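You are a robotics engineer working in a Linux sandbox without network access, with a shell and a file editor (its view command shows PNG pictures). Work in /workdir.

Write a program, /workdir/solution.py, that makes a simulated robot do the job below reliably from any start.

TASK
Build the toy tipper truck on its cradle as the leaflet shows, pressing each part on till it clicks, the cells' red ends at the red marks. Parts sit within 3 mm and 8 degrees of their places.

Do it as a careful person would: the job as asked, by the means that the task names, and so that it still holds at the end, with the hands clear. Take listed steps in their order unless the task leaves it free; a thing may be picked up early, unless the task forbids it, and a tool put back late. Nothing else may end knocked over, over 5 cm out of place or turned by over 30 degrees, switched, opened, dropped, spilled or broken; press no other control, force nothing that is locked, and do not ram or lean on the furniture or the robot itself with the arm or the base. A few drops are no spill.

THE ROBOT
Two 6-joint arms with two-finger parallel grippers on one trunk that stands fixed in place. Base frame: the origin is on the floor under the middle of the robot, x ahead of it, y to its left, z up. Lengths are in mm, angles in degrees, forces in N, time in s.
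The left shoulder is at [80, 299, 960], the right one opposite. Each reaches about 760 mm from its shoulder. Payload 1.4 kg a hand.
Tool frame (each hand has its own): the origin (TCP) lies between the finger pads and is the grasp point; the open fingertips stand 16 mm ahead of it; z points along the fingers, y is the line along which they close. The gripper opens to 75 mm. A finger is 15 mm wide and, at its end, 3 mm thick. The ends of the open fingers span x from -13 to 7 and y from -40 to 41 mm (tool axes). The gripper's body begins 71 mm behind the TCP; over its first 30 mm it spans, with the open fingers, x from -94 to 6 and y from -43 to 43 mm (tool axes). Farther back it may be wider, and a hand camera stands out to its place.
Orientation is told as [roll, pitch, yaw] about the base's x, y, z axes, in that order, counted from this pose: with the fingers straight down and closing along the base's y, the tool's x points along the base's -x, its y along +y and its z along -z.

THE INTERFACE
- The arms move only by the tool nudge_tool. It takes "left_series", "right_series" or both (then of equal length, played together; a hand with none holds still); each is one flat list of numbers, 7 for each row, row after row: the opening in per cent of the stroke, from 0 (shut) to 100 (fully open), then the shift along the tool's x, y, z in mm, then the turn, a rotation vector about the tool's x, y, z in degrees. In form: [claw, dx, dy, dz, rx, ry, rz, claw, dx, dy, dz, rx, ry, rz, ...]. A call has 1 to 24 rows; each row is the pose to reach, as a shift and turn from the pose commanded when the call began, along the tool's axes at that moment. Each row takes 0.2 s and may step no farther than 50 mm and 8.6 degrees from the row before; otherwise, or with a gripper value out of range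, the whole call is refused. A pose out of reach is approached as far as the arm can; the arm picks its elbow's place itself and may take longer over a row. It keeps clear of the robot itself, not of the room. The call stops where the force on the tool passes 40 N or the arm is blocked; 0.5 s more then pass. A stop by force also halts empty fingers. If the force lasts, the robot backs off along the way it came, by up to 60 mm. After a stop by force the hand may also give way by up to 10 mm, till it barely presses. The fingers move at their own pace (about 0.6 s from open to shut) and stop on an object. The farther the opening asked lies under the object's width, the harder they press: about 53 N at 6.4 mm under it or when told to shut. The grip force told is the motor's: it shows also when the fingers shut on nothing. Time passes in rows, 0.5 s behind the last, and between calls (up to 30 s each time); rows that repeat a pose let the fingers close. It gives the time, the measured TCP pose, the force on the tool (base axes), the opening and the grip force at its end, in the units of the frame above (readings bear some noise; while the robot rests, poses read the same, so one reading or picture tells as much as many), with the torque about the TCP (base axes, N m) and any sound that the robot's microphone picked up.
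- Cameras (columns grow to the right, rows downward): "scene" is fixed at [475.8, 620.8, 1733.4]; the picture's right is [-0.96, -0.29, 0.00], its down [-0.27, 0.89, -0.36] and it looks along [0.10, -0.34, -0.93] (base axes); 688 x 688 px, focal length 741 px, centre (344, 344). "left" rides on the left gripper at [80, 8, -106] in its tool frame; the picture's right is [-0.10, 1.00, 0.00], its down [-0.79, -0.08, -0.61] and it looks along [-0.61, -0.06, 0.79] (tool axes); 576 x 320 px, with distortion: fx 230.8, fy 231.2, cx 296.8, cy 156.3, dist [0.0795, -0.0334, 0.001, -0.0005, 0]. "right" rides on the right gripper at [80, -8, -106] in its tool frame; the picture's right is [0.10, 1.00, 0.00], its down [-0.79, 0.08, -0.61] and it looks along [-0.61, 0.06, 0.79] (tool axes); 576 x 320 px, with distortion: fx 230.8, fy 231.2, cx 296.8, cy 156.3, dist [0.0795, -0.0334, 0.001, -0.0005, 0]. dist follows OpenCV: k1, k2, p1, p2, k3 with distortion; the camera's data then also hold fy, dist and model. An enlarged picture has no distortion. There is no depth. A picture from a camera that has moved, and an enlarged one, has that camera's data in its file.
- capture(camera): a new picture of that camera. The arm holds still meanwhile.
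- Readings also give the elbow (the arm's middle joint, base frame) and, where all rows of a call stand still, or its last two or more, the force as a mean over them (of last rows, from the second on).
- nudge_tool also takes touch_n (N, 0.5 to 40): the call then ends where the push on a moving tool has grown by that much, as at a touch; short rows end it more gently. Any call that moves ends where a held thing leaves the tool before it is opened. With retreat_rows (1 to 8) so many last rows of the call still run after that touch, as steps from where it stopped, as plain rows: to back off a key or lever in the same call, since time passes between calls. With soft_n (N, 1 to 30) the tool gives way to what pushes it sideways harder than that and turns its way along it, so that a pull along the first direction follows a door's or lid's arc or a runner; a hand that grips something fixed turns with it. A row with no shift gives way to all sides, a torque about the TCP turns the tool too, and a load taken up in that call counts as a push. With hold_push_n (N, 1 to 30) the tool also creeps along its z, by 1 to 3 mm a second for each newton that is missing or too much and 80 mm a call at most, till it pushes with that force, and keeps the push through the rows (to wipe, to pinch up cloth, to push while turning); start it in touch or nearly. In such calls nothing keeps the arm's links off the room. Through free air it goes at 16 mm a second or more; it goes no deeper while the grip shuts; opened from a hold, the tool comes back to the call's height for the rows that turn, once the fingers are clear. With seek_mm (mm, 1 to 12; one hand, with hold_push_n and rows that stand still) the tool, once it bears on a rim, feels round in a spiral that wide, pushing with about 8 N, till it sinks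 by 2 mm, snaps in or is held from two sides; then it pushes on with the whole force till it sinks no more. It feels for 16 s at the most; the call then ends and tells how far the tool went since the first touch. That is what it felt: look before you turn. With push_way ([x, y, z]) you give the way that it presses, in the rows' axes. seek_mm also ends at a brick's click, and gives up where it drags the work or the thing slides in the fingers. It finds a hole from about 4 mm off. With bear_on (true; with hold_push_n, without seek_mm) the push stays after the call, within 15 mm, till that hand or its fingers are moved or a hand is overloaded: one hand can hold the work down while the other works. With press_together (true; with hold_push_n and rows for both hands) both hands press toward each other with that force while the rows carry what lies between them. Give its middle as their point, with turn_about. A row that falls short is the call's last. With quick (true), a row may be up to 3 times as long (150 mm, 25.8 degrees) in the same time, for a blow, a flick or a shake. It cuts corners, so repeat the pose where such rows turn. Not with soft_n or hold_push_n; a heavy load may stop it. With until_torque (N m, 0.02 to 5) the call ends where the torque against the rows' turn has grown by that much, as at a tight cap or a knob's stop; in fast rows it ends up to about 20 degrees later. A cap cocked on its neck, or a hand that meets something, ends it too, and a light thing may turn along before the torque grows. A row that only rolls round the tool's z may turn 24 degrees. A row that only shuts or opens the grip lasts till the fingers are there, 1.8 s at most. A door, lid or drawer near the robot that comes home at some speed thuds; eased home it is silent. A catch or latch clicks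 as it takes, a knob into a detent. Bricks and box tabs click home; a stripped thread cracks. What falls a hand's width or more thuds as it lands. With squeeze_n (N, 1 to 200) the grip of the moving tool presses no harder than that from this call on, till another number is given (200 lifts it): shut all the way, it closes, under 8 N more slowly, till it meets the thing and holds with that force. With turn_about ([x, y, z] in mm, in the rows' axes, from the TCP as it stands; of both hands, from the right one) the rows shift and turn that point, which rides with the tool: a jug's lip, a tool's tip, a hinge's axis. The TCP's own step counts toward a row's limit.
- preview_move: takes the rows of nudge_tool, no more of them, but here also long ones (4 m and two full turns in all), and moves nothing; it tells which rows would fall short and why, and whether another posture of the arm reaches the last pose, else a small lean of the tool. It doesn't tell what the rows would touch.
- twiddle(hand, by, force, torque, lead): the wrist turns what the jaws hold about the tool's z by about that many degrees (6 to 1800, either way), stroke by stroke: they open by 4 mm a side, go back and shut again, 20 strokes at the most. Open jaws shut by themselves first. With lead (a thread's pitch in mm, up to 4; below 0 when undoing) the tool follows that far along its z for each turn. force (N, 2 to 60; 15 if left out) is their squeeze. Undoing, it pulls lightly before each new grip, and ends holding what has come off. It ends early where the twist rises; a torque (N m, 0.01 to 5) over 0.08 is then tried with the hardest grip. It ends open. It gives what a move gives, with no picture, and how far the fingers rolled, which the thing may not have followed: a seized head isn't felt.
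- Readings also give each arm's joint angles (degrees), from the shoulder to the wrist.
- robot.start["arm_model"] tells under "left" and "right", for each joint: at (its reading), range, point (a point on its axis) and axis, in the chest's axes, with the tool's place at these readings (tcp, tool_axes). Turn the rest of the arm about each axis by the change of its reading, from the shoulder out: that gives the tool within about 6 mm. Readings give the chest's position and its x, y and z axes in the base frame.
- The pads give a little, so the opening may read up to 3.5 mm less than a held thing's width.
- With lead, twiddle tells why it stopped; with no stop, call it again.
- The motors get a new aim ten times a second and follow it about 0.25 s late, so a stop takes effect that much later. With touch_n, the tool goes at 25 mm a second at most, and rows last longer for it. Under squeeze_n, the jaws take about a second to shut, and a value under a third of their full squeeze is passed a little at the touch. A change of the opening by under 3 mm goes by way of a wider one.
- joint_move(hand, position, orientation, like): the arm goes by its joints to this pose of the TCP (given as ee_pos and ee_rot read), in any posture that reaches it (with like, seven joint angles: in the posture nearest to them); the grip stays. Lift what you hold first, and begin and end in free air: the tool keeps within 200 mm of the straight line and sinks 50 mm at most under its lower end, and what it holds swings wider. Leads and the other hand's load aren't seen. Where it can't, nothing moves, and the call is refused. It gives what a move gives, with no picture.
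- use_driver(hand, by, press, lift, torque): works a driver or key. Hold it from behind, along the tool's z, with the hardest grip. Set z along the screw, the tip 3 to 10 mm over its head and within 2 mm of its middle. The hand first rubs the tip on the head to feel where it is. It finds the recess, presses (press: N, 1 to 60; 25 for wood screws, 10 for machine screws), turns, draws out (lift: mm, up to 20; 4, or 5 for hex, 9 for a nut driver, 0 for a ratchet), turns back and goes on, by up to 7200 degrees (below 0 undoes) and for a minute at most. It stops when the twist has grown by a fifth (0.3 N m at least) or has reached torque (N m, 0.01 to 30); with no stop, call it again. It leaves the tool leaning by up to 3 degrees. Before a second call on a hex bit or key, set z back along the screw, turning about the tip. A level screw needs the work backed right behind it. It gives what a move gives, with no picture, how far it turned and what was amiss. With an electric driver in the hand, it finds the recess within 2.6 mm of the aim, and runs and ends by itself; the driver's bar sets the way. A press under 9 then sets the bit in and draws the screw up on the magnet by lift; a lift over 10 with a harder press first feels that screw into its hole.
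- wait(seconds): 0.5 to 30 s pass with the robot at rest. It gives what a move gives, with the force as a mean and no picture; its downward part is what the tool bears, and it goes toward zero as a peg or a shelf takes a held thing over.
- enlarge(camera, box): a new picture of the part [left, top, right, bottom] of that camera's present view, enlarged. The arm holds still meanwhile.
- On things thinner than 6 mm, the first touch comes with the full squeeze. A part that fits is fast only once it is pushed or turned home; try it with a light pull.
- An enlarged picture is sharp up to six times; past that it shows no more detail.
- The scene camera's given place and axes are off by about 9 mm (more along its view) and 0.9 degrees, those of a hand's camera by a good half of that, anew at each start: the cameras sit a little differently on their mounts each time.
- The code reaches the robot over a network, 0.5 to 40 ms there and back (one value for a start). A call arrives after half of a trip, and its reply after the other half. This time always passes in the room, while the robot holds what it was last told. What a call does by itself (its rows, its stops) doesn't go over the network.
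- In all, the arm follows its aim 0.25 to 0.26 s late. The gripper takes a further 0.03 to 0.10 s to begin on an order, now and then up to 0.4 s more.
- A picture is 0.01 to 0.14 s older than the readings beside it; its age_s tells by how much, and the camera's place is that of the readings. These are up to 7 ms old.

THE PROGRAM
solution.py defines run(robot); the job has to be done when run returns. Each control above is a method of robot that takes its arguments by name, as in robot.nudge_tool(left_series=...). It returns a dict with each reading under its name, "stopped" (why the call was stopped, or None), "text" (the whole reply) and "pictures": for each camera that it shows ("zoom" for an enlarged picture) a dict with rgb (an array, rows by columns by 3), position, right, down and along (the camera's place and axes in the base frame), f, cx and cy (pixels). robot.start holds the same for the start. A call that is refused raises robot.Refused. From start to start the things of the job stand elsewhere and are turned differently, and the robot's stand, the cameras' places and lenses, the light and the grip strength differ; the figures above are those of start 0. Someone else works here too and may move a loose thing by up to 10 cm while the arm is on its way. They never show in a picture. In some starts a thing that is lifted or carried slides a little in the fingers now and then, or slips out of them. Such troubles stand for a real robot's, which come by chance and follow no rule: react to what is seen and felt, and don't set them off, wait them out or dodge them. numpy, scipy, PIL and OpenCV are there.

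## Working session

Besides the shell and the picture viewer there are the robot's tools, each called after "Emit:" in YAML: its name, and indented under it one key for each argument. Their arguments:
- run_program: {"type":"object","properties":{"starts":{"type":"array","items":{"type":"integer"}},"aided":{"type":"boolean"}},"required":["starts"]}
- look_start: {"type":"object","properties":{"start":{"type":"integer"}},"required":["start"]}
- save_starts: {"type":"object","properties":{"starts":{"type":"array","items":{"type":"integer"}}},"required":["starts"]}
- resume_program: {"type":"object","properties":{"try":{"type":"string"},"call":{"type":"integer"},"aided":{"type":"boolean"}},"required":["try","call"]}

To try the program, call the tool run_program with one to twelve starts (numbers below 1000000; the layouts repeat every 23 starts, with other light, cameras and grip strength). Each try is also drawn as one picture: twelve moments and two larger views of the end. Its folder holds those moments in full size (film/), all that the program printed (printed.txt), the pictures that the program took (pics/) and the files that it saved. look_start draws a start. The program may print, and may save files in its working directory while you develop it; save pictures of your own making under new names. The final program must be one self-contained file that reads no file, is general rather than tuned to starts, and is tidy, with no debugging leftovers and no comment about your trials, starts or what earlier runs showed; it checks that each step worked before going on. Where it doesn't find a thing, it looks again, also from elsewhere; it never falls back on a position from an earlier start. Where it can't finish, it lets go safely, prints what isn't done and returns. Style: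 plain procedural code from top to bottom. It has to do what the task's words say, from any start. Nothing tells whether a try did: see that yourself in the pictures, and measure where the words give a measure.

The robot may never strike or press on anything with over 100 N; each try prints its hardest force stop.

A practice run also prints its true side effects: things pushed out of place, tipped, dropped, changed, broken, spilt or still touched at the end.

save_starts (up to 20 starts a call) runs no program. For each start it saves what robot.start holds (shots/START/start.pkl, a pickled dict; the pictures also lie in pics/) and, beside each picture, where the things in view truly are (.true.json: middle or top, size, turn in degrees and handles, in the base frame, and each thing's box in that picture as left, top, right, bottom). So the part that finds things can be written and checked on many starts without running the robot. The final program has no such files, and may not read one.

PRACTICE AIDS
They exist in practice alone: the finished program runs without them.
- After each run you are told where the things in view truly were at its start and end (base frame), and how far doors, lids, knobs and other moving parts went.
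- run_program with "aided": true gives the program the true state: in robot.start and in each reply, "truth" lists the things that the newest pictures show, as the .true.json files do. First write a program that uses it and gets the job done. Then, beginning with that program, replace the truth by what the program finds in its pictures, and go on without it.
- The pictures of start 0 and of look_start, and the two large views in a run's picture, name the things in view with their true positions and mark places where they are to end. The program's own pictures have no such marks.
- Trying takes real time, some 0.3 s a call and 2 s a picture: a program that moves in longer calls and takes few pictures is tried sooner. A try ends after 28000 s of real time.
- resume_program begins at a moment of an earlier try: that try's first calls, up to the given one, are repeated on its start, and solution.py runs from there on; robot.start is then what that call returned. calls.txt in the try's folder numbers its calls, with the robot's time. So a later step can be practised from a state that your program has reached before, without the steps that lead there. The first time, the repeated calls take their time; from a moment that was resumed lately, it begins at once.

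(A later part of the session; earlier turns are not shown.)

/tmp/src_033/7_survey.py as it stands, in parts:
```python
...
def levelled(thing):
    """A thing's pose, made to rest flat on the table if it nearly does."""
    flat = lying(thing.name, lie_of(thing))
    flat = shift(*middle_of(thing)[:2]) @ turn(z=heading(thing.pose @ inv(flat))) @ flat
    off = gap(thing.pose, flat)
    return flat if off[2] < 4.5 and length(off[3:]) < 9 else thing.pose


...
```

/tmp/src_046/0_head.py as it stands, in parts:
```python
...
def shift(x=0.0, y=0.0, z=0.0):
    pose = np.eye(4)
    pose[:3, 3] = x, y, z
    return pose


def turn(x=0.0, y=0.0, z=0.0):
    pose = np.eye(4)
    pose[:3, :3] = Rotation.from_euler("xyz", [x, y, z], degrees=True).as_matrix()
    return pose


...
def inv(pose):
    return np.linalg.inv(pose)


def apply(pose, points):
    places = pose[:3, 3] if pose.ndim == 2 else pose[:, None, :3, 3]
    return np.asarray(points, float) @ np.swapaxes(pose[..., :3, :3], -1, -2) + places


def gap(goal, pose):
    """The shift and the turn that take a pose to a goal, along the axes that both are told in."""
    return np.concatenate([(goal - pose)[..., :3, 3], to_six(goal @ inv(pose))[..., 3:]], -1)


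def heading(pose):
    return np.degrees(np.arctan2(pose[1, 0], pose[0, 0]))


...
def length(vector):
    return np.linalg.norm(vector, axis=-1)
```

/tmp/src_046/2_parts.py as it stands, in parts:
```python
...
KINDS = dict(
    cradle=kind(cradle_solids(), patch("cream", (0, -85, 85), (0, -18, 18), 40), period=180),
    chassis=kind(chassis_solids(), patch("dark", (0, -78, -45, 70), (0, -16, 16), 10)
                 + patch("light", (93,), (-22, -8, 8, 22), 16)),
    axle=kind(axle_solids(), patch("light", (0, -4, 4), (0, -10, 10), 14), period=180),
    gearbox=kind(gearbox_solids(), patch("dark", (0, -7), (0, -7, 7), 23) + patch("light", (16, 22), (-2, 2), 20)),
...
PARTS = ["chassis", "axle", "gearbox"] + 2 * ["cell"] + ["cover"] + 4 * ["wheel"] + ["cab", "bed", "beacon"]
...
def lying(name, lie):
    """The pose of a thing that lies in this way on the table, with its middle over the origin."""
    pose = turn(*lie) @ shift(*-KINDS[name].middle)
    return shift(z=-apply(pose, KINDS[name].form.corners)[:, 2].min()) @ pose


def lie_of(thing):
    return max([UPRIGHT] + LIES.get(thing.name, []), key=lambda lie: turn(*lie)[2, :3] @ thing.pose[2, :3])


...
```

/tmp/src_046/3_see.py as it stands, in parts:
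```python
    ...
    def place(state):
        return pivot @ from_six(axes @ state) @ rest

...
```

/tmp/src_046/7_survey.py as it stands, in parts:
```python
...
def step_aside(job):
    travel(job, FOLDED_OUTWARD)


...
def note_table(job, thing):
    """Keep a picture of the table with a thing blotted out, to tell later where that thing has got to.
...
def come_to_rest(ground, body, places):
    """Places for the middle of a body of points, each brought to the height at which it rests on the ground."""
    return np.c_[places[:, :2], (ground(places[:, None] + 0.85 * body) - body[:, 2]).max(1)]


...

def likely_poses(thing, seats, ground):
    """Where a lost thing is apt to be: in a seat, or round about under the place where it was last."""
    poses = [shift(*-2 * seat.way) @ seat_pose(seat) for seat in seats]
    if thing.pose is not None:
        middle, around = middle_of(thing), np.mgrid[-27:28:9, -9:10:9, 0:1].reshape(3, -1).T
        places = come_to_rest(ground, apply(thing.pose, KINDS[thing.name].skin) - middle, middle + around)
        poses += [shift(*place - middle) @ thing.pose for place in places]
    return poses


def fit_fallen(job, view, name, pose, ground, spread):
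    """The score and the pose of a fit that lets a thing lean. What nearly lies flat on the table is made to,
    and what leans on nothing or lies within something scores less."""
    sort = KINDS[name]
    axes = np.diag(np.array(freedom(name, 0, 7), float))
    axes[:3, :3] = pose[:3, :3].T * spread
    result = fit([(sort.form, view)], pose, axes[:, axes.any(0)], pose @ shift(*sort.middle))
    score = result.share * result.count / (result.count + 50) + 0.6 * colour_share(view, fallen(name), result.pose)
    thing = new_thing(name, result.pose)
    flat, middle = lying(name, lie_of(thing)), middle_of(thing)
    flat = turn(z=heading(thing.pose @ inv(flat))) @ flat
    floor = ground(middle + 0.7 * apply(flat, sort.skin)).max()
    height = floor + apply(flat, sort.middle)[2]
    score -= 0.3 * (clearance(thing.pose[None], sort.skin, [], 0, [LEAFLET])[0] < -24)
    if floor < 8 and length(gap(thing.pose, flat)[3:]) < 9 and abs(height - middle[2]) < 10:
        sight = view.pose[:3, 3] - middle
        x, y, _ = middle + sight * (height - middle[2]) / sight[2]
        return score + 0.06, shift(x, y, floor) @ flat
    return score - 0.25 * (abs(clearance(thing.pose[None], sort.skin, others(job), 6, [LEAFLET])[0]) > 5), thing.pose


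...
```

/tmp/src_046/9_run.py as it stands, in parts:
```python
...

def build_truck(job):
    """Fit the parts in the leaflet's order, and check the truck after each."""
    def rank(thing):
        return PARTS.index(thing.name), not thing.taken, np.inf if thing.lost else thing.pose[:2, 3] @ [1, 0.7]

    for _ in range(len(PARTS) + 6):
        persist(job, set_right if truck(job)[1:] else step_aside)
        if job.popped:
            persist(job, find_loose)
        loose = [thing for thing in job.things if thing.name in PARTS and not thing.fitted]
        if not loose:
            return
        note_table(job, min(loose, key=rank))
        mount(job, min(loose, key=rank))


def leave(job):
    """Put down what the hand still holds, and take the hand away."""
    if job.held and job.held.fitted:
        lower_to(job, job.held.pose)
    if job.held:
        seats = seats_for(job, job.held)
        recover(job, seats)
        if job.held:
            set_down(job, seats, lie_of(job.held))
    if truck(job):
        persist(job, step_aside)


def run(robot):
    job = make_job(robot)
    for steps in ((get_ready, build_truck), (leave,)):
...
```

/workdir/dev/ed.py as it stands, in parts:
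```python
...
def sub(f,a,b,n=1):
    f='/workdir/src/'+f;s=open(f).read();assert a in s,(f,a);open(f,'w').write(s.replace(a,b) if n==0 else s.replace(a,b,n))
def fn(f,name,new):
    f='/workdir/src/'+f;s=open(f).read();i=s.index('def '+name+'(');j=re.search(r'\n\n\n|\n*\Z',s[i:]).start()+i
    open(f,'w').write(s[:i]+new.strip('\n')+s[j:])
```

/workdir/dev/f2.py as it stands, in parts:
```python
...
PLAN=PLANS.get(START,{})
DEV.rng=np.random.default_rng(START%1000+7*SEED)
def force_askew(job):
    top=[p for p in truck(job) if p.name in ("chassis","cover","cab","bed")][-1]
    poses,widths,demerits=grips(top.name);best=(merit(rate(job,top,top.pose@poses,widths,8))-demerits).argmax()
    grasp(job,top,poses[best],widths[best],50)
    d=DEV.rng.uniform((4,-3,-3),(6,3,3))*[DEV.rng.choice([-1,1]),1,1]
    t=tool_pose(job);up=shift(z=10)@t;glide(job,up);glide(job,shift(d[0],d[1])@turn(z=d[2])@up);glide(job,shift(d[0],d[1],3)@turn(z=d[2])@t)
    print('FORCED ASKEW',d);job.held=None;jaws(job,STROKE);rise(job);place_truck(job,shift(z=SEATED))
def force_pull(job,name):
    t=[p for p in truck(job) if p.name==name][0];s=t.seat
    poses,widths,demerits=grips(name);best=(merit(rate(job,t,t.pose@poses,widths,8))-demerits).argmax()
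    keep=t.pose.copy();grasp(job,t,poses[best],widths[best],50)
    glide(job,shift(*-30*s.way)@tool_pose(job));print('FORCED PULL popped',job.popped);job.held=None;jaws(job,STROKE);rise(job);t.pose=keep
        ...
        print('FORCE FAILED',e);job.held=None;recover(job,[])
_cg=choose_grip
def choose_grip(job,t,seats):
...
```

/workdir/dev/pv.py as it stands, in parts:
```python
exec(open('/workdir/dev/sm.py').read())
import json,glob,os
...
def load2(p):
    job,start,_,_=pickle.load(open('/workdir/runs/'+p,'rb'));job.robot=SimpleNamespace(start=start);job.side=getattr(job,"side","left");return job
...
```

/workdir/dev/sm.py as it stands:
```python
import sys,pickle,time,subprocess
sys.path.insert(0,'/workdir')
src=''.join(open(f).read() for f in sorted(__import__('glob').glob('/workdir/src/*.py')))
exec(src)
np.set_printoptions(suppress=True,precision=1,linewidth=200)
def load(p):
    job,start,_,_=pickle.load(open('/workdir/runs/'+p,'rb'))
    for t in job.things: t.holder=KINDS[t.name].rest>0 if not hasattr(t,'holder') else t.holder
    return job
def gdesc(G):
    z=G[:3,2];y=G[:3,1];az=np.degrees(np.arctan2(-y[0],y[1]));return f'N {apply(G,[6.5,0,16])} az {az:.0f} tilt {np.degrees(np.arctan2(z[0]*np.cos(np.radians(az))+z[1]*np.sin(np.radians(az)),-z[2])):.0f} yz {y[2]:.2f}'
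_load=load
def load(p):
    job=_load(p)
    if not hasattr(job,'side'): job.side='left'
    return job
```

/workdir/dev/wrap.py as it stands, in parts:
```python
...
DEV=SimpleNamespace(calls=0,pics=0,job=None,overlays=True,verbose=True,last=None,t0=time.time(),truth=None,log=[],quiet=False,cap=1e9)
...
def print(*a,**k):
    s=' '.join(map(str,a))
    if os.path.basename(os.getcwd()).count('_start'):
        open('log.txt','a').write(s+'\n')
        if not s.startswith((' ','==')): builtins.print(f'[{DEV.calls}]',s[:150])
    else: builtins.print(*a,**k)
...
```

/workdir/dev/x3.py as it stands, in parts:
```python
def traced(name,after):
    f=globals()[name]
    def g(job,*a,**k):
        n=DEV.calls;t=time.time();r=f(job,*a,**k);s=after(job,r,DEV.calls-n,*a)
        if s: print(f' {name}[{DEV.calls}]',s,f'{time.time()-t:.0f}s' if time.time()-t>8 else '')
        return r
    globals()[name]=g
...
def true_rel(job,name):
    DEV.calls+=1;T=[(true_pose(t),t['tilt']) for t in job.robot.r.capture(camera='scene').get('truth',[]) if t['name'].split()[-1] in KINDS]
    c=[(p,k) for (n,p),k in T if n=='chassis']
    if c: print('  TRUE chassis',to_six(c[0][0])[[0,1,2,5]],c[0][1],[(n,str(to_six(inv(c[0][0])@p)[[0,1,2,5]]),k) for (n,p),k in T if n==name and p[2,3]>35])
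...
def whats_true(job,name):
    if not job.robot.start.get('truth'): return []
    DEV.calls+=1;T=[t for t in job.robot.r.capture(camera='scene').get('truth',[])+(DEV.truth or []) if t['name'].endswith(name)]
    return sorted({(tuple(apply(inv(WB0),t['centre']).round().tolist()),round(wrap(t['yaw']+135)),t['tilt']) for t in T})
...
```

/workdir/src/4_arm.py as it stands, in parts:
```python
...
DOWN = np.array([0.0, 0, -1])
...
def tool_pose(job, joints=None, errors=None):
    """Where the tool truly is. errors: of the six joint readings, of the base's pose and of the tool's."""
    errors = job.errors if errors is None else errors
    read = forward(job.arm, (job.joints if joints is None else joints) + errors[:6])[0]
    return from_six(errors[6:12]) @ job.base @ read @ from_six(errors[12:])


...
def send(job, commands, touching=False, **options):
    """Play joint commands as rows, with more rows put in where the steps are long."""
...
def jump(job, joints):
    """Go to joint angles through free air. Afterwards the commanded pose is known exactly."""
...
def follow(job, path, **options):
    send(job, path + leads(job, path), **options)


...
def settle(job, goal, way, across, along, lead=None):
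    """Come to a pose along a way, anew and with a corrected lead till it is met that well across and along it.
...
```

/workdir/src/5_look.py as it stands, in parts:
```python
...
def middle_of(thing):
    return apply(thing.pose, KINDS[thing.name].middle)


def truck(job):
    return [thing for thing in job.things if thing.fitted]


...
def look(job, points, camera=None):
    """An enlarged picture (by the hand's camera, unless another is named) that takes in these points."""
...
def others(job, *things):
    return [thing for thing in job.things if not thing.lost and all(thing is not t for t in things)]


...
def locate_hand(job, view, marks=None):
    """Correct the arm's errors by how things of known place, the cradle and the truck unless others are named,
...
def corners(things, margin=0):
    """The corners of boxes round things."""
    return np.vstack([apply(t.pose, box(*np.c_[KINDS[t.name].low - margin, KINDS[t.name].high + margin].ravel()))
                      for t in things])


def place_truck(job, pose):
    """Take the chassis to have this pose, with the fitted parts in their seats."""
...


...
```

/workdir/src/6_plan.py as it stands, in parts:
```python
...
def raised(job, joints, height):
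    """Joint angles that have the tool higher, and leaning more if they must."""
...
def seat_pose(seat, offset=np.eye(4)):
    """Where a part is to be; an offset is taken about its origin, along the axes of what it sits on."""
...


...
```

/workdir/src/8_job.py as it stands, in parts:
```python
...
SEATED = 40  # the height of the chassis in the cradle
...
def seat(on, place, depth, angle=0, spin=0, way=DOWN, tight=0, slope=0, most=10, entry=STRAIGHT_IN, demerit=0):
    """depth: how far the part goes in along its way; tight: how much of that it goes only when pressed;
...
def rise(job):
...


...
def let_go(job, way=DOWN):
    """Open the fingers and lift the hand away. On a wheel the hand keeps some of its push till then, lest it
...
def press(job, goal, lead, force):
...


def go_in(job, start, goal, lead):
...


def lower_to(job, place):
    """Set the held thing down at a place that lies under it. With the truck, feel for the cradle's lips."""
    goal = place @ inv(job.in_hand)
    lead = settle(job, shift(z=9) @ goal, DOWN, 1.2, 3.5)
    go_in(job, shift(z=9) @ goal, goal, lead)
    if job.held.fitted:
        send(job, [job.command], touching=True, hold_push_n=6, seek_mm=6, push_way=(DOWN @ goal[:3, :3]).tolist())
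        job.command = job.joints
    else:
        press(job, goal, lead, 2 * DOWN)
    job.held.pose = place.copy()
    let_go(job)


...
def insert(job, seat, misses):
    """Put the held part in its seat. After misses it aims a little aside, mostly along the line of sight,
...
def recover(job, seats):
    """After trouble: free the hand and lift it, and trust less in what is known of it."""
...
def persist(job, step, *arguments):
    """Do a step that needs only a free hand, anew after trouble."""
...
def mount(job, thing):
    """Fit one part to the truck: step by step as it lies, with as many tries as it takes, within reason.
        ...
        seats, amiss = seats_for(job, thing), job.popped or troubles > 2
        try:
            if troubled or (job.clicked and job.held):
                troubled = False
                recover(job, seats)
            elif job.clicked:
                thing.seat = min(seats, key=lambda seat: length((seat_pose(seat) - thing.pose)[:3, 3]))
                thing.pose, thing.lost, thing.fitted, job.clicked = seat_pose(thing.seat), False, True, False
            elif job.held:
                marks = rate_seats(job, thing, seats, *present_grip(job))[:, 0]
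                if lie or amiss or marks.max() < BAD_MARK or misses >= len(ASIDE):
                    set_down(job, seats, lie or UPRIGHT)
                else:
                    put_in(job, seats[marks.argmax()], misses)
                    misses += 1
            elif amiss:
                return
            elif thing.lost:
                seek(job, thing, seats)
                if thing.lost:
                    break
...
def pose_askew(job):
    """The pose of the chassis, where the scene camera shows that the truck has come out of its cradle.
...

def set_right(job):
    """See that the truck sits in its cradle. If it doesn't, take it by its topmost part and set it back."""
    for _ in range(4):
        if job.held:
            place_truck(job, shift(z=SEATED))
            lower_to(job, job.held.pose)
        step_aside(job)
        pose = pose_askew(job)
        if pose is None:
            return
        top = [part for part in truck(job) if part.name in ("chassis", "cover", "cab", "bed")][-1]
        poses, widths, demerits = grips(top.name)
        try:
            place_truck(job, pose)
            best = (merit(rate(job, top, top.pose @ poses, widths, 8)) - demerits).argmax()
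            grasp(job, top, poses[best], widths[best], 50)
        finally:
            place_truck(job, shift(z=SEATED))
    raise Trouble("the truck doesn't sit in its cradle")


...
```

View /workdir/v/a.png

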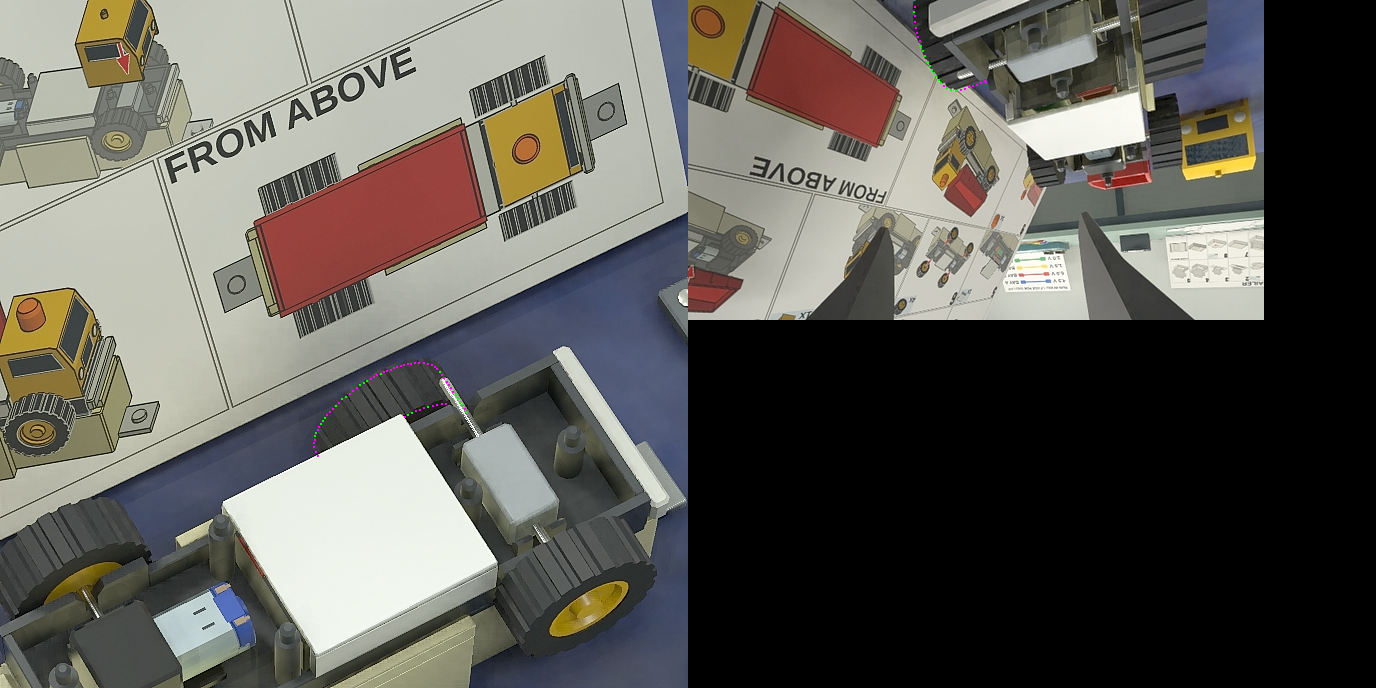

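```bash
cd /workdir; cat > /tmp/e48.py <<'E'
import sys;sys.path.insert(0,'/workdir/dev')
from ed import *
fn('7_survey.py','likely_poses','''def likely_poses(thing, seats, ground):
    """Where a lost thing is apt to be: in a seat, or round about under the place where it was last,
    turned as it was there or lying level."""
    poses = [shift(*-2 * seat.way) @ seat_pose(seat) for seat in seats]
    if thing.pose is None:
        return poses
    sort, around = KINDS[thing.name], middle_of(thing) + np.mgrid[-27:28:9, -9:10:9, 0:1].reshape(3, -1).T
    for pose in (thing.pose, levelled(thing)):
        turned = shift(*-apply(pose, sort.middle)) @ pose
        poses += [shift(*place) @ turned for place in come_to_rest(ground, apply(turned, sort.skin), around)]
    return poses
''')
sub('7_survey.py','''def likely_poses(''','''def levelled(thing):
    """The pose of a thing that lies flat on the table over the origin, turned nearly as this one is."""
    flat = lying(thing.name, lie_of(thing))
    return turn(z=heading(thing.pose @ inv(flat))) @ flat


def likely_poses(''')
sub('7_survey.py','''    flat, middle = lying(name, lie_of(thing)), middle_of(thing)
    flat = turn(z=heading(thing.pose @ inv(flat))) @ flat
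''','''    flat, middle = levelled(thing), middle_of(thing)
''')
sub('8_job.py','''def set_right(job):''','''def set_back(job):
    """Lift the truck, which the hand holds by one of its parts, and lower it into its cradle by eye."""
    cradle, chassis = truck(job)[:2]
    chassis_in_hand = job.in_hand @ inv(job.held.pose) @ chassis.pose
    for _ in range(2):
        settle(job, shift(z=SEATED + 10) @ inv(chassis_in_hand), DOWN, 1.5, 3.5)
        place_truck(job, tool_pose(job) @ chassis_in_hand)
        locate_hand(job, look(job, corners(truck(job))), [cradle])
    place_truck(job, shift(z=SEATED))
    lower_to(job, job.held.pose)


def set_right(job):''')
sub('8_job.py','''        if job.held:
            place_truck(job, shift(z=SEATED))
            lower_to(job, job.held.pose)
        step_aside(job)
        pose = pose_askew(job)''','''        if job.held:
            set_back(job)
        place_truck(job, shift(z=SEATED))
        step_aside(job)
        pose = pose_askew(job)''')
E
python3 /tmp/e48.py; grep -n "def set_right" -A 24 src/8_job.py; grep -h -A12 'ASKEW \[' runs/046_start12[01]/log.txt | grep -v '^  o' | cut -c1-150 | grep -v choose
```

```text
500:def set_right(job):
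501-    """See that the truck sits in its cradle. If it doesn't, take it by its topmost part and set it back."""
502-    for _ in range(4):
503-        if job.held:
504-            set_back(job)
505-        place_truck(job, shift(z=SEATED))
506-        step_aside(job)
507-        pose = pose_askew(job)
508-        if pose is None:
509-            return
510-        top = [part for part in truck(job) if part.name in ("chassis", "cover", "cab", "bed")][-1]
511-        poses, widths, demerits = grips(top.name)
512-        try:
513-            place_truck(job, pose)
514-            best = (merit(rate(job, top, top.pose @ poses, widths, 8)) - demerits).argmax()
515-            grasp(job, top, poses[best], widths[best], 50)
516-        finally:
517-            place_truck(job, shift(z=SEATED))
518-    raise Trouble("the truck doesn't sit in its cradle")
519-
520-
521-def find_loose(job):
522-    """An earlier part was heard to come off. One that is gone counts as lost; if none is,
523-    they are pressed in turn till one clicks."""
524-    view, parts = look(job, corners(truck(job), 15), "scene"), truck(job)[:1:-1]
FORCED ASKEW [ 4.1 -1.7 -1.2]
 pose_askew[353] no 
 grasp[364] True width 42.7 in hand [-1.2 -0.  -0.7  0.  -0.1 -0. ] q [ 29.   30.6 118.2  -3.9  80.4 -15.1] 25s
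--
FORCED ASKEW [4.6 0.5 2.8]
 pose_askew[577] ASKEW [ 8.8  0.  43.   0.4 -2.2  0.7] 
 grasp[586] True width 50.9 in hand [-0.6  0.   0.3  0.   0.1 -0. ] q [ 27.6  52.2  58.6  56.8 124.2  67.1] 16s
 go_in[593] off [-0.7 -0.8  5.2] 
  [594] the left tool went since the first touch: [2.8, 1.1, -5.9] | stopped in row 1 (left hand): it sank and bears again, or is held from two sides;
 let_go[597] opening 65 
 lower_to[597] [66.  0. 58.  0.  0.  0.] 67s
 pose_askew[601] no 
--
FORCED ASKEW [-5.3 -0.2 -0.4]
 pose_askew[149] ASKEW [-3.9  5.9 43.   5.8  2.2 -0.7] 
 grasp[159] True width 53.0 in hand [ 0.4  0.  -0.1  0.   0.1 -0. ] q [ 20.7  56.   61.7  46.  115.   61.4] 25s
 go_in[162] off [ 0.7 -0.9 -0.2] 
  [163] the left tool went since the first touch: [-0.1, -0.7, 0.8]
 let_go[166] opening 67 
 lower_to[166] [ 0.  0. 40.  0.  0.  0.] 55s
 pose_askew[171] no 
--
FORCED ASKEW [-4.2  0.5  2.5]
 pose_askew[775] no 
The truck is built.
```

```bash
cd /workdir; cat > /tmp/e49.py <<'E'
import sys;sys.path.insert(0,'/workdir/dev')
from ed import *
fn('8_job.py','set_back','''def set_back(job):
    """Lift the truck, which the hand holds by one of its parts, and lower it into its cradle by eye.
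    Where it stays up on the cradle's lips, the hand feels for the way in, and failing that begins again."""
    place_truck(job, shift(z=SEATED))
    goal = job.held.pose @ inv(job.in_hand)
    for _ in range(3):
        lead = settle(job, shift(z=9) @ goal, DOWN, 1.5, 3.5)
        place_truck(job, tool_pose(job) @ inv(goal) @ shift(z=SEATED))
        locate_hand(job, look(job, corners(truck(job))), truck(job)[:1])
        lead = settle(job, shift(z=9) @ goal, DOWN, 1, 3.5, lead)
        go_in(job, shift(z=9) @ goal, goal, lead)
        if gap(tool_pose(job), goal)[2] > 2.5:
            send(job, [job.command], touching=True, hold_push_n=6, seek_mm=4, push_way=(DOWN @ goal[:3, :3]).tolist())
            job.command = job.joints
        if gap(tool_pose(job), goal)[2] < 2.5:
            break
        recover(job, [])
    place_truck(job, shift(z=SEATED))
    lower_to(job, job.held.pose) if gap(tool_pose(job), goal)[2] > 9 else let_go(job)
''')
fn('8_job.py','set_back','''def set_back(job):
    """Lift the truck, which the hand holds by one of its parts, and lower it into its cradle by eye.
    Where it stays up on the cradle's lips, the hand feels for the way in, and failing that begins again."""
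    place_truck(job, shift(z=SEATED))
    goal = job.held.pose @ inv(job.in_hand)
    for _ in range(3):
        follow(job, [raised(job, job.joints, 15)])
        jump(job, job.joints)
        lead = settle(job, shift(z=9) @ goal, DOWN, 1.5, 3.5)
        place_truck(job, tool_pose(job) @ inv(goal) @ shift(z=SEATED))
        locate_hand(job, look(job, corners(truck(job))), truck(job)[:1])
        go_in(job, shift(z=9) @ goal, goal, settle(job, shift(z=9) @ goal, DOWN, 1, 3.5, lead))
        if gap(tool_pose(job), goal)[2] > 2.5:
            send(job, [job.command], touching=True, hold_push_n=6, seek_mm=4, push_way=(DOWN @ goal[:3, :3]).tolist())
            job.command = job.joints
        if gap(tool_pose(job), goal)[2] < 2.5:
            break
    place_truck(job, shift(z=SEATED))
    let_go(job)
''')
fn('8_job.py','lower_to','''def lower_to(job, place):
    """Set the held thing down at a place that lies under it."""
    goal = place @ inv(job.in_hand)
    lead = settle(job, shift(z=9) @ goal, DOWN, 1.2, 3.5)
    go_in(job, shift(z=9) @ goal, goal, lead)
    press(job, goal, lead, 2 * DOWN)
    job.held.pose = place.copy()
    let_go(job)
''')
sub('9_run.py','''        lower_to(job, job.held.pose)
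''','''        set_back(job)
''')
E
python3 /tmp/e49.py
cat > /tmp/f.py <<'E'
s=open('/workdir/dev/f1.py').read()
f2=open('/workdir/dev/f2.py').read()
fa=f2[f2.index('def force_askew'):f2.index('def force_pull')]
a=s.index('def build_truck');b=s.index('_cg=choose_grip')
s=s[:a]+fa+'''def build_truck(job):
    for name in PLAN.get('parts',PARTS):
        name,_,DEV.mode=name.partition(':')
        if DEV.calls>PLAN.get('cap',900): break
        DEV.cap=DEV.calls+PLAN.get('each',260)
        t=None
        try:
            if name=='askew':
                force_askew(job);persist(job,set_right)
                if job.robot.start.get('truth'): true_rel(job,'chassis')
                DEV.cap=1e9;continue
            persist(job, set_right if truck(job)[1:] else step_aside)
            if job.popped: persist(job, find_loose)
            for _ in range(3):
                loose = [thing for thing in job.things if thing.name == name and not thing.fitted and not getattr(thing,'skip',0)]
                t=min(loose, key=lambda thing: (not thing.taken,np.inf if thing.lost else thing.pose[:2, 3] @ [1, 0.7]))
                note_table(job,t);mount(job,t)
                if t.fitted: break
                persist(job, set_right)
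                if job.popped: persist(job, find_loose)
        except Exception as e:
            DEV.cap=1e9;print('FAILED',name,repr(e))
            if not isinstance(e,(Trouble,TimeoutError)): print(' '+traceback.format_exc())
            if t is None or name=='chassis': break
            t.skip=1
            job.held=None;job.clicked=False
            with suppress(Trouble): recover(job,[])
            w=[w for w in whats_true(job,t.name) if all(length(middle_of(o)-w[0])>9 for o in others(job,t) if o.name==t.name)]
            if w: t.pose,t.lost=shift(*w[0][0])@turn(z=w[0][1])@turn(x=w[0][2]-90*(name=='wheel'))@shift(*-KINDS[name].middle),False
        DEV.cap=1e9
'''+s[b:]
open('/workdir/dev/f3.py','w').write(s)
E
python3 /tmp/f.py
cat > dev/plans.py <<'E'
SEED=2
B=['chassis','axle','gearbox']
L4=dict(parts=B+['cover']+4*['wheel']+['cab','bed','beacon'],each=200,cap=800)
PLANS={211:L4,234:L4,257:L4,
 200:dict(parts=['chassis','askew','axle','gearbox','askew','cover','askew','wheel','wheel','askew'],cap=600),
 201:dict(parts=B+['wheel:seat','wheel:above','wheel:way','wheel:seat'],cap=620),
 202:dict(parts=B+['wheel:above','wheel','wheel:seat','wheel:near'],cap=620),
 203:dict(parts=B+['wheel:way','wheel:way','wheel:near','wheel:above'],cap=620),
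 204:dict(parts=['chassis','cab:near','bed:above','beacon:seat'],cap=500),
 205:dict(parts=['chassis','cab:way','bed:way','beacon:above'],cap=500),
}
E
cat >> dev/x3.py <<'E'
traced('set_back',lambda job,r,n:f'{n} calls')
traced('pull_on',lambda job,r,n,s,t:f'{n} calls clicked {job.clicked}')
E
python3 build.py dev/x3.py dev/plans.py dev/f3.py dev/r.py; for s in 200 201 202 203 204 205; do echo $s $((s%23)); done; ls /tmp/dry.py; cat /tmp/dry.py | head -40
```

```text
200 16
201 17
202 18
203 19
204 20
205 21
/tmp/dry.py
exec(open('/workdir/dev/pv.py').read())
for k in (14,6,10,2):
    st=pickle.load(open(f'/workdir/shots/{k}/start.pkl','rb'))
    class Done(Exception): pass
    def enlarge(**a): print(a);raise Done()
    robot=SimpleNamespace(start=st,capture=lambda **a:st,wait=lambda **a:st,enlarge=enlarge)
    job=make_job(robot);t=time.time()
    try: find_cradle(job)
    except Done: print(k,job.side,time.time()-t,to_six(job.eye))
```

```bash
cd /workdir; for r in 046_start165 046_start124 045_start96; do grep '^== CK' runs/$r/log.txt | awk '{printf "%s/%s ", $5,$9} END {print ""}'; done; for d in runs/046_start*; do echo $d $(stat -c %y $d/ck_ready.pkl | cut -c12-19) $(stat -c %y $d/log.txt | cut -c12-19) $(wc -l < $d/calls.txt); done; grep -v '^  o' runs/045_start91/log.txt | sed -n '/CK bed1/,$p' | cut -c1-200 | head -20
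```

```text
45/158 82/254 118/344 194/556 229/651 291/808 322/895 365/1014 550/1549 654/1940 661/1948 706/2058 737/2137 744/2144 843/2379 850/2386 1034/2929 1290/3737 1290/3738 1293/3742 1296/3746 1299/3750 1300/3752 
45/151 71/267 103/343 150/461 206/612 248/728 311/900 346/998 380/1072 449/1204 486/1269 531/1353 564/1425 645/1680 725/1879 
45/150 81/252 130/374 203/564 239/655 298/813 333/916 367/997 419/1138 659/2044 677/2100 710/2194 757/2324 778/2393 799/2467 821/2539 841/2596 862/2670 884/2741 904/2811 924/2874 945/2947 986/3045 1007/3114 1008/3115 
runs/046_start120 16:43:42 17:12:46 711
runs/046_start121 16:44:22 17:15:22 777
runs/046_start122 16:44:12 17:02:07 488
runs/046_start123 16:44:44 17:09:27 641
runs/046_start124 16:44:45 17:13:45 731
runs/046_start125 16:44:54 17:11:19 692
runs/046_start126 16:43:38 17:11:51 705
runs/046_start127 16:43:14 17:12:18 708
runs/046_start138 16:44:41 17:13:35 737
runs/046_start142 16:44:20 17:42:47 1125
runs/046_start165 16:43:17 17:43:18 1303
runs/046_start188 16:44:24 17:33:44 966
== CK bed1 call 630 clock 898.2 real 1750
 pose_askew[634] ASKEW [-4.  -3.6 45.5  1.   0.4  0.4] 
 grasp[647] True width 57.4 in hand [-3.1 -0.  -2.2 -0.   0.1  0. ] q [ 20.9  60.3  53.4  42.8 136.6  56.2] 34s
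 go_in[654] off [ 0.1 -4.7  7.5] 
 press[655] F [ 0.  0. -2.] off [-0.5 -4.7  5.5 -1.2  0.9  0.4] 
 let_go[658] opening 71 
 lower_to[658] [-30.   0.  68.   0.   0.   0.] 42s
 pose_askew[662] ASKEW [-4.  -3.  45.4  1.   0.5 -0.2] 
 grasp[672] True width 57.3 in hand [-3.6 -0.  -2.  -0.   0.1  0. ] q [ 20.4  59.1  55.7  40.4 135.4  56. ] 22s
 go_in[679] off [ 0.3 -4.4  7.4] 
 press[680] F [ 0.  0. -2.] off [ 1.1 -4.2  7.2 -1.1  0.7  0. ] 
 let_go[683] opening 71 
 lower_to[683] [-30.   0.  68.   0.   0.   0.] 41s
 pose_askew[687] ASKEW [ 2.4 -3.2 48.2  1.  -1.5 -0.6] 
 grasp[697] True width 57.1 in hand [-2.6  0.  -1.2 -0.   0.2 -0. ] q [ 21.3  57.1  60.1  36.5 137.5  55.4] 24s
 go_in[704] off [ 1.  -3.2  7.3] 
 press[705] F [ 0.  0. -2.] off [-0.1 -4.1  6.8 -1.3  1.3  0.3] 
 let_go[708] opening 71 
 lower_to[708] [-30.   0.  68.   0.   0.   0.] 44s
 pose_askew[712] ASKEW [ 2.3 -3.2 48.2  1.  -1.5 -0.6] 
```

```bash
cd /workdir; awk '$1>=206 && $1<=216' runs/046_start122/trace.txt | cut -c1-230; echo; awk '$1>=646 && $1<=657' runs/045_start91/trace.txt | cut -c1-230; python3 - <<'E'
exec(open('/workdir/dev/pv.py').read())
job=load2('046_start122/ck_gearbox1.pkl');print(job.arm.limits, job.errors)
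E
grep -v '^  o' runs/045_start91/log.txt | sed -n '/CK cab1/,/CK bed1/p' | cut -c1-200
```

```text
206 settle<grasp t 287.9 p [558.7, 132.6, 813.9] w 70.2 g 0.2 F [-0.6, 1.4, 0.9] q [28.5, 60.9, 0.0, 55.6, 54.1, 135.9, 70.4] 
208 jaws<grasp t 289.9 p [558.8, 132.6, 813.6] w 52.9 g 53.7 F [0.3, 0.2, 0.9] q [28.5, 60.9, 0.0, 55.6, 54.0, 136.0, 70.4] 
209 settle<lower_to t 292.5 p [558.8, 134.7, 813.0] w 52.9 g 53.7 F [0.2, 0.2, 1.2] q [28.0, 52.3, 0.0, 73.3, 35.2, 134.7, 65.6] 
210 settle<lower_to t 294.6 p [559.7, 135.5, 813.4] w 52.9 g 53.8 F [-0.3, 0.4, 1.2] q [28.0, 52.0, 0.0, 74.3, 33.8, 135.1, 65.1] 
211 settle<lower_to t 296.8 p [559.8, 135.8, 812.6] w 52.9 g 53.8 F [0.7, -0.8, -1.0] q [27.9, 52.2, 0.0, 74.0, 34.2, 135.0, 65.6] 
212 settle<lower_to t 298.9 p [562.2, 134.3, 814.1] w 52.9 g 54.2 F [0.3, 0.1, -0.4] q [28.0, 52.7, 0.0, 72.7, 34.9, 135.2, 65.3] 
213 go_in<g t 300.1 p [566.1, 134.9, 812.7] w 52.9 g 53.5 F [-0.1, -0.2, 2.1] q [28.0, 52.7, 0.0, 73.5, 32.8, 135.7, 65.3] 
214 lower_to<g t 318.0 p [573.3, 137.0, 810.1] w 52.9 g 53.8 F [-2.9, 0.8, 5.4] q [28.2, 55.0, 0.0, 71.0, 33.8, 139.3, 69.8] the left tool went since the first touch: [3.9, 0.9, -1.0]
215 ease_off<let_go t 318.8 p [573.3, 136.9, 810.1] w 52.9 g 53.5 F [-2.0, 1.0, 4.2] q [28.2, 55.0, 0.0, 71.0, 33.8, 139.3, 69.8] 
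216 jaws<let_go t 319.8 p [571.7, 136.5, 806.8] w 66.9 g 0.4 F [-1.4, 0.6, 4.8] q [28.2, 55.0, 0.0, 71.4, 33.6, 138.7, 69.9] 

647 jaws<grasp t 925.4 p [618.3, 189.1, 841.1] w 57.4 g 45.0 F [-3.3, 1.6, 0.7] q [20.9, 60.3, 0.0, 53.2, 43.0, 136.6, 56.3] 
648 settle<lower_to t 927.6 p [617.9, 188.6, 840.9] w 57.4 g 45.3 F [0.2, -1.5, 5.1] q [21.0, 59.5, 0.0, 54.9, 41.4, 136.5, 55.6] 
649 settle<lower_to t 929.7 p [617.4, 187.6, 843.2] w 57.4 g 45.2 F [-0.9, -0.3, 3.6] q [20.8, 59.6, 0.0, 53.8, 42.8, 135.3, 55.3] 
650 settle<lower_to t 931.8 p [615.7, 185.9, 843.7] w 57.4 g 45.3 F [1.4, -1.2, 4.1] q [21.1, 59.1, 0.0, 54.8, 42.0, 135.7, 54.7] 
651 settle<lower_to t 934.0 p [616.5, 186.9, 843.3] w 57.3 g 44.4 F [-1.5, -1.3, 4.7] q [21.0, 59.1, 0.0, 55.0, 41.6, 135.9, 54.7] 
652 settle<lower_to t 936.1 p [617.4, 187.7, 843.2] w 57.3 g 44.2 F [-2.5, 1.3, 2.9] q [20.9, 59.0, 0.0, 55.2, 41.2, 135.8, 54.4] 
653 settle<lower_to t 938.2 p [618.1, 187.9, 843.2] w 57.3 g 44.6 F [-2.6, 0.9, 1.6] q [20.8, 59.2, 0.0, 54.8, 41.5, 135.6, 54.5] 
654 go_in<g t 939.3 p [618.2, 188.0, 842.7] w 57.3 g 44.5 F [-2.5, -0.3, 4.2] q [20.9, 59.2, 0.0, 55.2, 40.9, 136.0, 54.5] 
655 press<g t 940.1 p [618.7, 188.4, 840.7] w 57.3 g 44.6 F [-3.2, -0.3, 4.8] q [21.1, 59.2, 0.0, 56.0, 39.7, 136.9, 54.6] 
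656 ease_off<let_go t 940.8 p [618.7, 189.7, 842.3] w 57.3 g 44.7 F [0.1, 0.1, -1.0] q [21.1, 59.1, 0.0, 55.9, 39.8, 137.4, 54.6] 
657 jaws<let_go t 941.8 p [618.8, 189.7, 842.2] w 71.2 g 0.0 F [-0.6, 0.5, -0.1] q [21.1, 59.1, 0.0, 55.9, 39.8, 137.3, 54.7] 
[[-148.  -88.    2.  -88.    2. -118.]
 [ 173.  118.  175.   88.  178.  118.]] [ 0.5 -0.   1.  -0.   1.7 -0.5 13.9 12.6 17.5  0.   0.1 -0.5  0.1 -0.1 -1.  -0.2  0.4  0. ]
== CK cab1 call 560 clock 785.7 real 1539
 pose_askew[564] no 
 choose_grip[565] bed at [-281.5   -6.9   20.9] h -0 up [0. 0. 1.]: N [56.1 -6.  33. ] az 114 tilt 62 lie (0, 0) 
 grasp[585] True width 2.2 in hand [  4.   -2.9  -7.4 -20.6  -0.1 -11. ] q [ -9.6  73.8  49.1   2.7  60.7 -16.5] 65s
 go_in[596] off [0.2 0.1 1.5] 
 press[597] F [ 0.  0. -2.] off [ 0.2 -0.   1.3 -0.2 -0.   0. ] 
 let_go[600] opening 16 
 lower_to[600] [  22.3 -177.1    0.     0.     0.   -36. ] 21s
 set_down[600] (0, 0) tool N [  65.9 -211.4   77.8] az 54 tilt 61 38s
 choose_grip[600] bed at [  22.3 -177.1   20.9] h -36 up [0. 0. 1.]: N [ 0.  0. 14.] az 180 tilt 54 lie None 
 grasp[612] True width 57.3 in hand [-0.9  0.   0.4 -0.   0.4  0. ] q [  6.8  30.3 142.9 -43.6 104.2  11.8] 30s
 offer[624] 10 calls aside [0. 0. 0.] miss [ 0.3 -0.1  0.4 -0.2  0.2  0.1] q [ 21.3  56.9  58.7  37.8 139.4  55.7] 39s
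 go_in[625] off [0.5 0.4 0.9] 
  [626] heard: snap
 press[626] F [ 0.   0.  -3.3] off [ 0.5 -0.1 -0.3  0.2 -0.2 -0.1] 
 press_home[626] clicked True 
 let_go[629] opening 71 
  TRUE chassis [-1.1 -0.8 40.   0. ] 0 [('bed', '[-29.5   0.   28.1   0. ]', 0)]
== CK bed1 call 630 clock 898.2 real 1750
```

```bash
cd /workdir; cat > /tmp/e50.py <<'E'
import sys;sys.path.insert(0,'/workdir/dev')
from ed import *
fn('8_job.py','set_back','''def set_back(job):
    """Lift the truck, which the hand holds by one of its parts, and lower it into its cradle by eye.
    Where it stays up on the cradle's lips, the hand feels for the way in, and failing that begins again."""
    place_truck(job, shift(z=SEATED))
    goal, lead = job.held.pose @ inv(job.in_hand), None
    for _ in range(3):
        rise(job)
        jump(job, job.joints)
        lead = settle(job, shift(z=20) @ goal, DOWN, 1.5, 2, lead)
        place_truck(job, tool_pose(job) @ inv(goal) @ shift(z=SEATED))
        locate_hand(job, look(job, corners(truck(job))), truck(job)[:1])
        lead = settle(job, shift(z=11) @ goal, DOWN, 1, 3, lead)
        go_in(job, shift(z=11) @ goal, goal, lead)
        press(job, goal, lead, 3 * DOWN)
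        if gap(tool_pose(job), goal)[2] > 2.5:
            send(job, [job.command], touching=True, hold_push_n=6, seek_mm=4, push_way=(DOWN @ goal[:3, :3]).tolist())
            job.command = job.joints
        if gap(tool_pose(job), goal)[2] < 2.5:
            break
    place_truck(job, shift(z=SEATED))
    let_go(job)
''')
E
python3 /tmp/e50.py
cat > dev/plans.py <<'E'
SEED=2
B=['chassis','axle','gearbox']
L4=dict(each=220,cap=800)
PLANS={211:L4,234:L4,257:dict(parts=B+['cover']+4*['wheel']+['cab','bed','beacon'],each=220,cap=760),
 200:dict(parts=['chassis','askew','axle','gearbox','askew','cover','askew']+4*['wheel']+['askew','cab','bed','askew'],cap=780),
 201:dict(parts=B+['wheel:seat','wheel:above','wheel:way','wheel:seat'],cap=680,each=220),
 202:dict(parts=B+['wheel:above','wheel','wheel:seat','wheel:near'],cap=680,each=220),
 203:dict(parts=B+['wheel:way','wheel:way','wheel:near','wheel:above'],cap=680,each=220),
 204:dict(parts=['chassis:way','cab:near','bed:above','beacon:seat','axle:way','wheel:lift'],cap=680,each=220),
 205:dict(parts=['chassis:near','axle:above','cab:way','bed:way','beacon:above','cover:way'],cap=680,each=220),
 206:dict(parts=['chassis:above','axle:near','gearbox:above','cell:above','cell:way','cover:near','cab:above'],cap=680,each=220),
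 207:dict(parts=['chassis','axle:way','gearbox:near','cell:near','cell:seat','cover:above','bed:near'],cap=680,each=220),
 208:dict(parts=['chassis','gearbox:way','cover','cab:lift','bed:lift','beacon:way','wheel:way'],cap=680,each=220),
}
E
python3 build.py dev/x3.py dev/plans.py dev/f3.py dev/r.py; python3 -c "
import ast;ast.parse(open('/workdir/solution.py').read())"; cp -r src /tmp/src_047; python3 -m pyflakes solution.py 2>/dev/null | head
```

```text
(no output)
```

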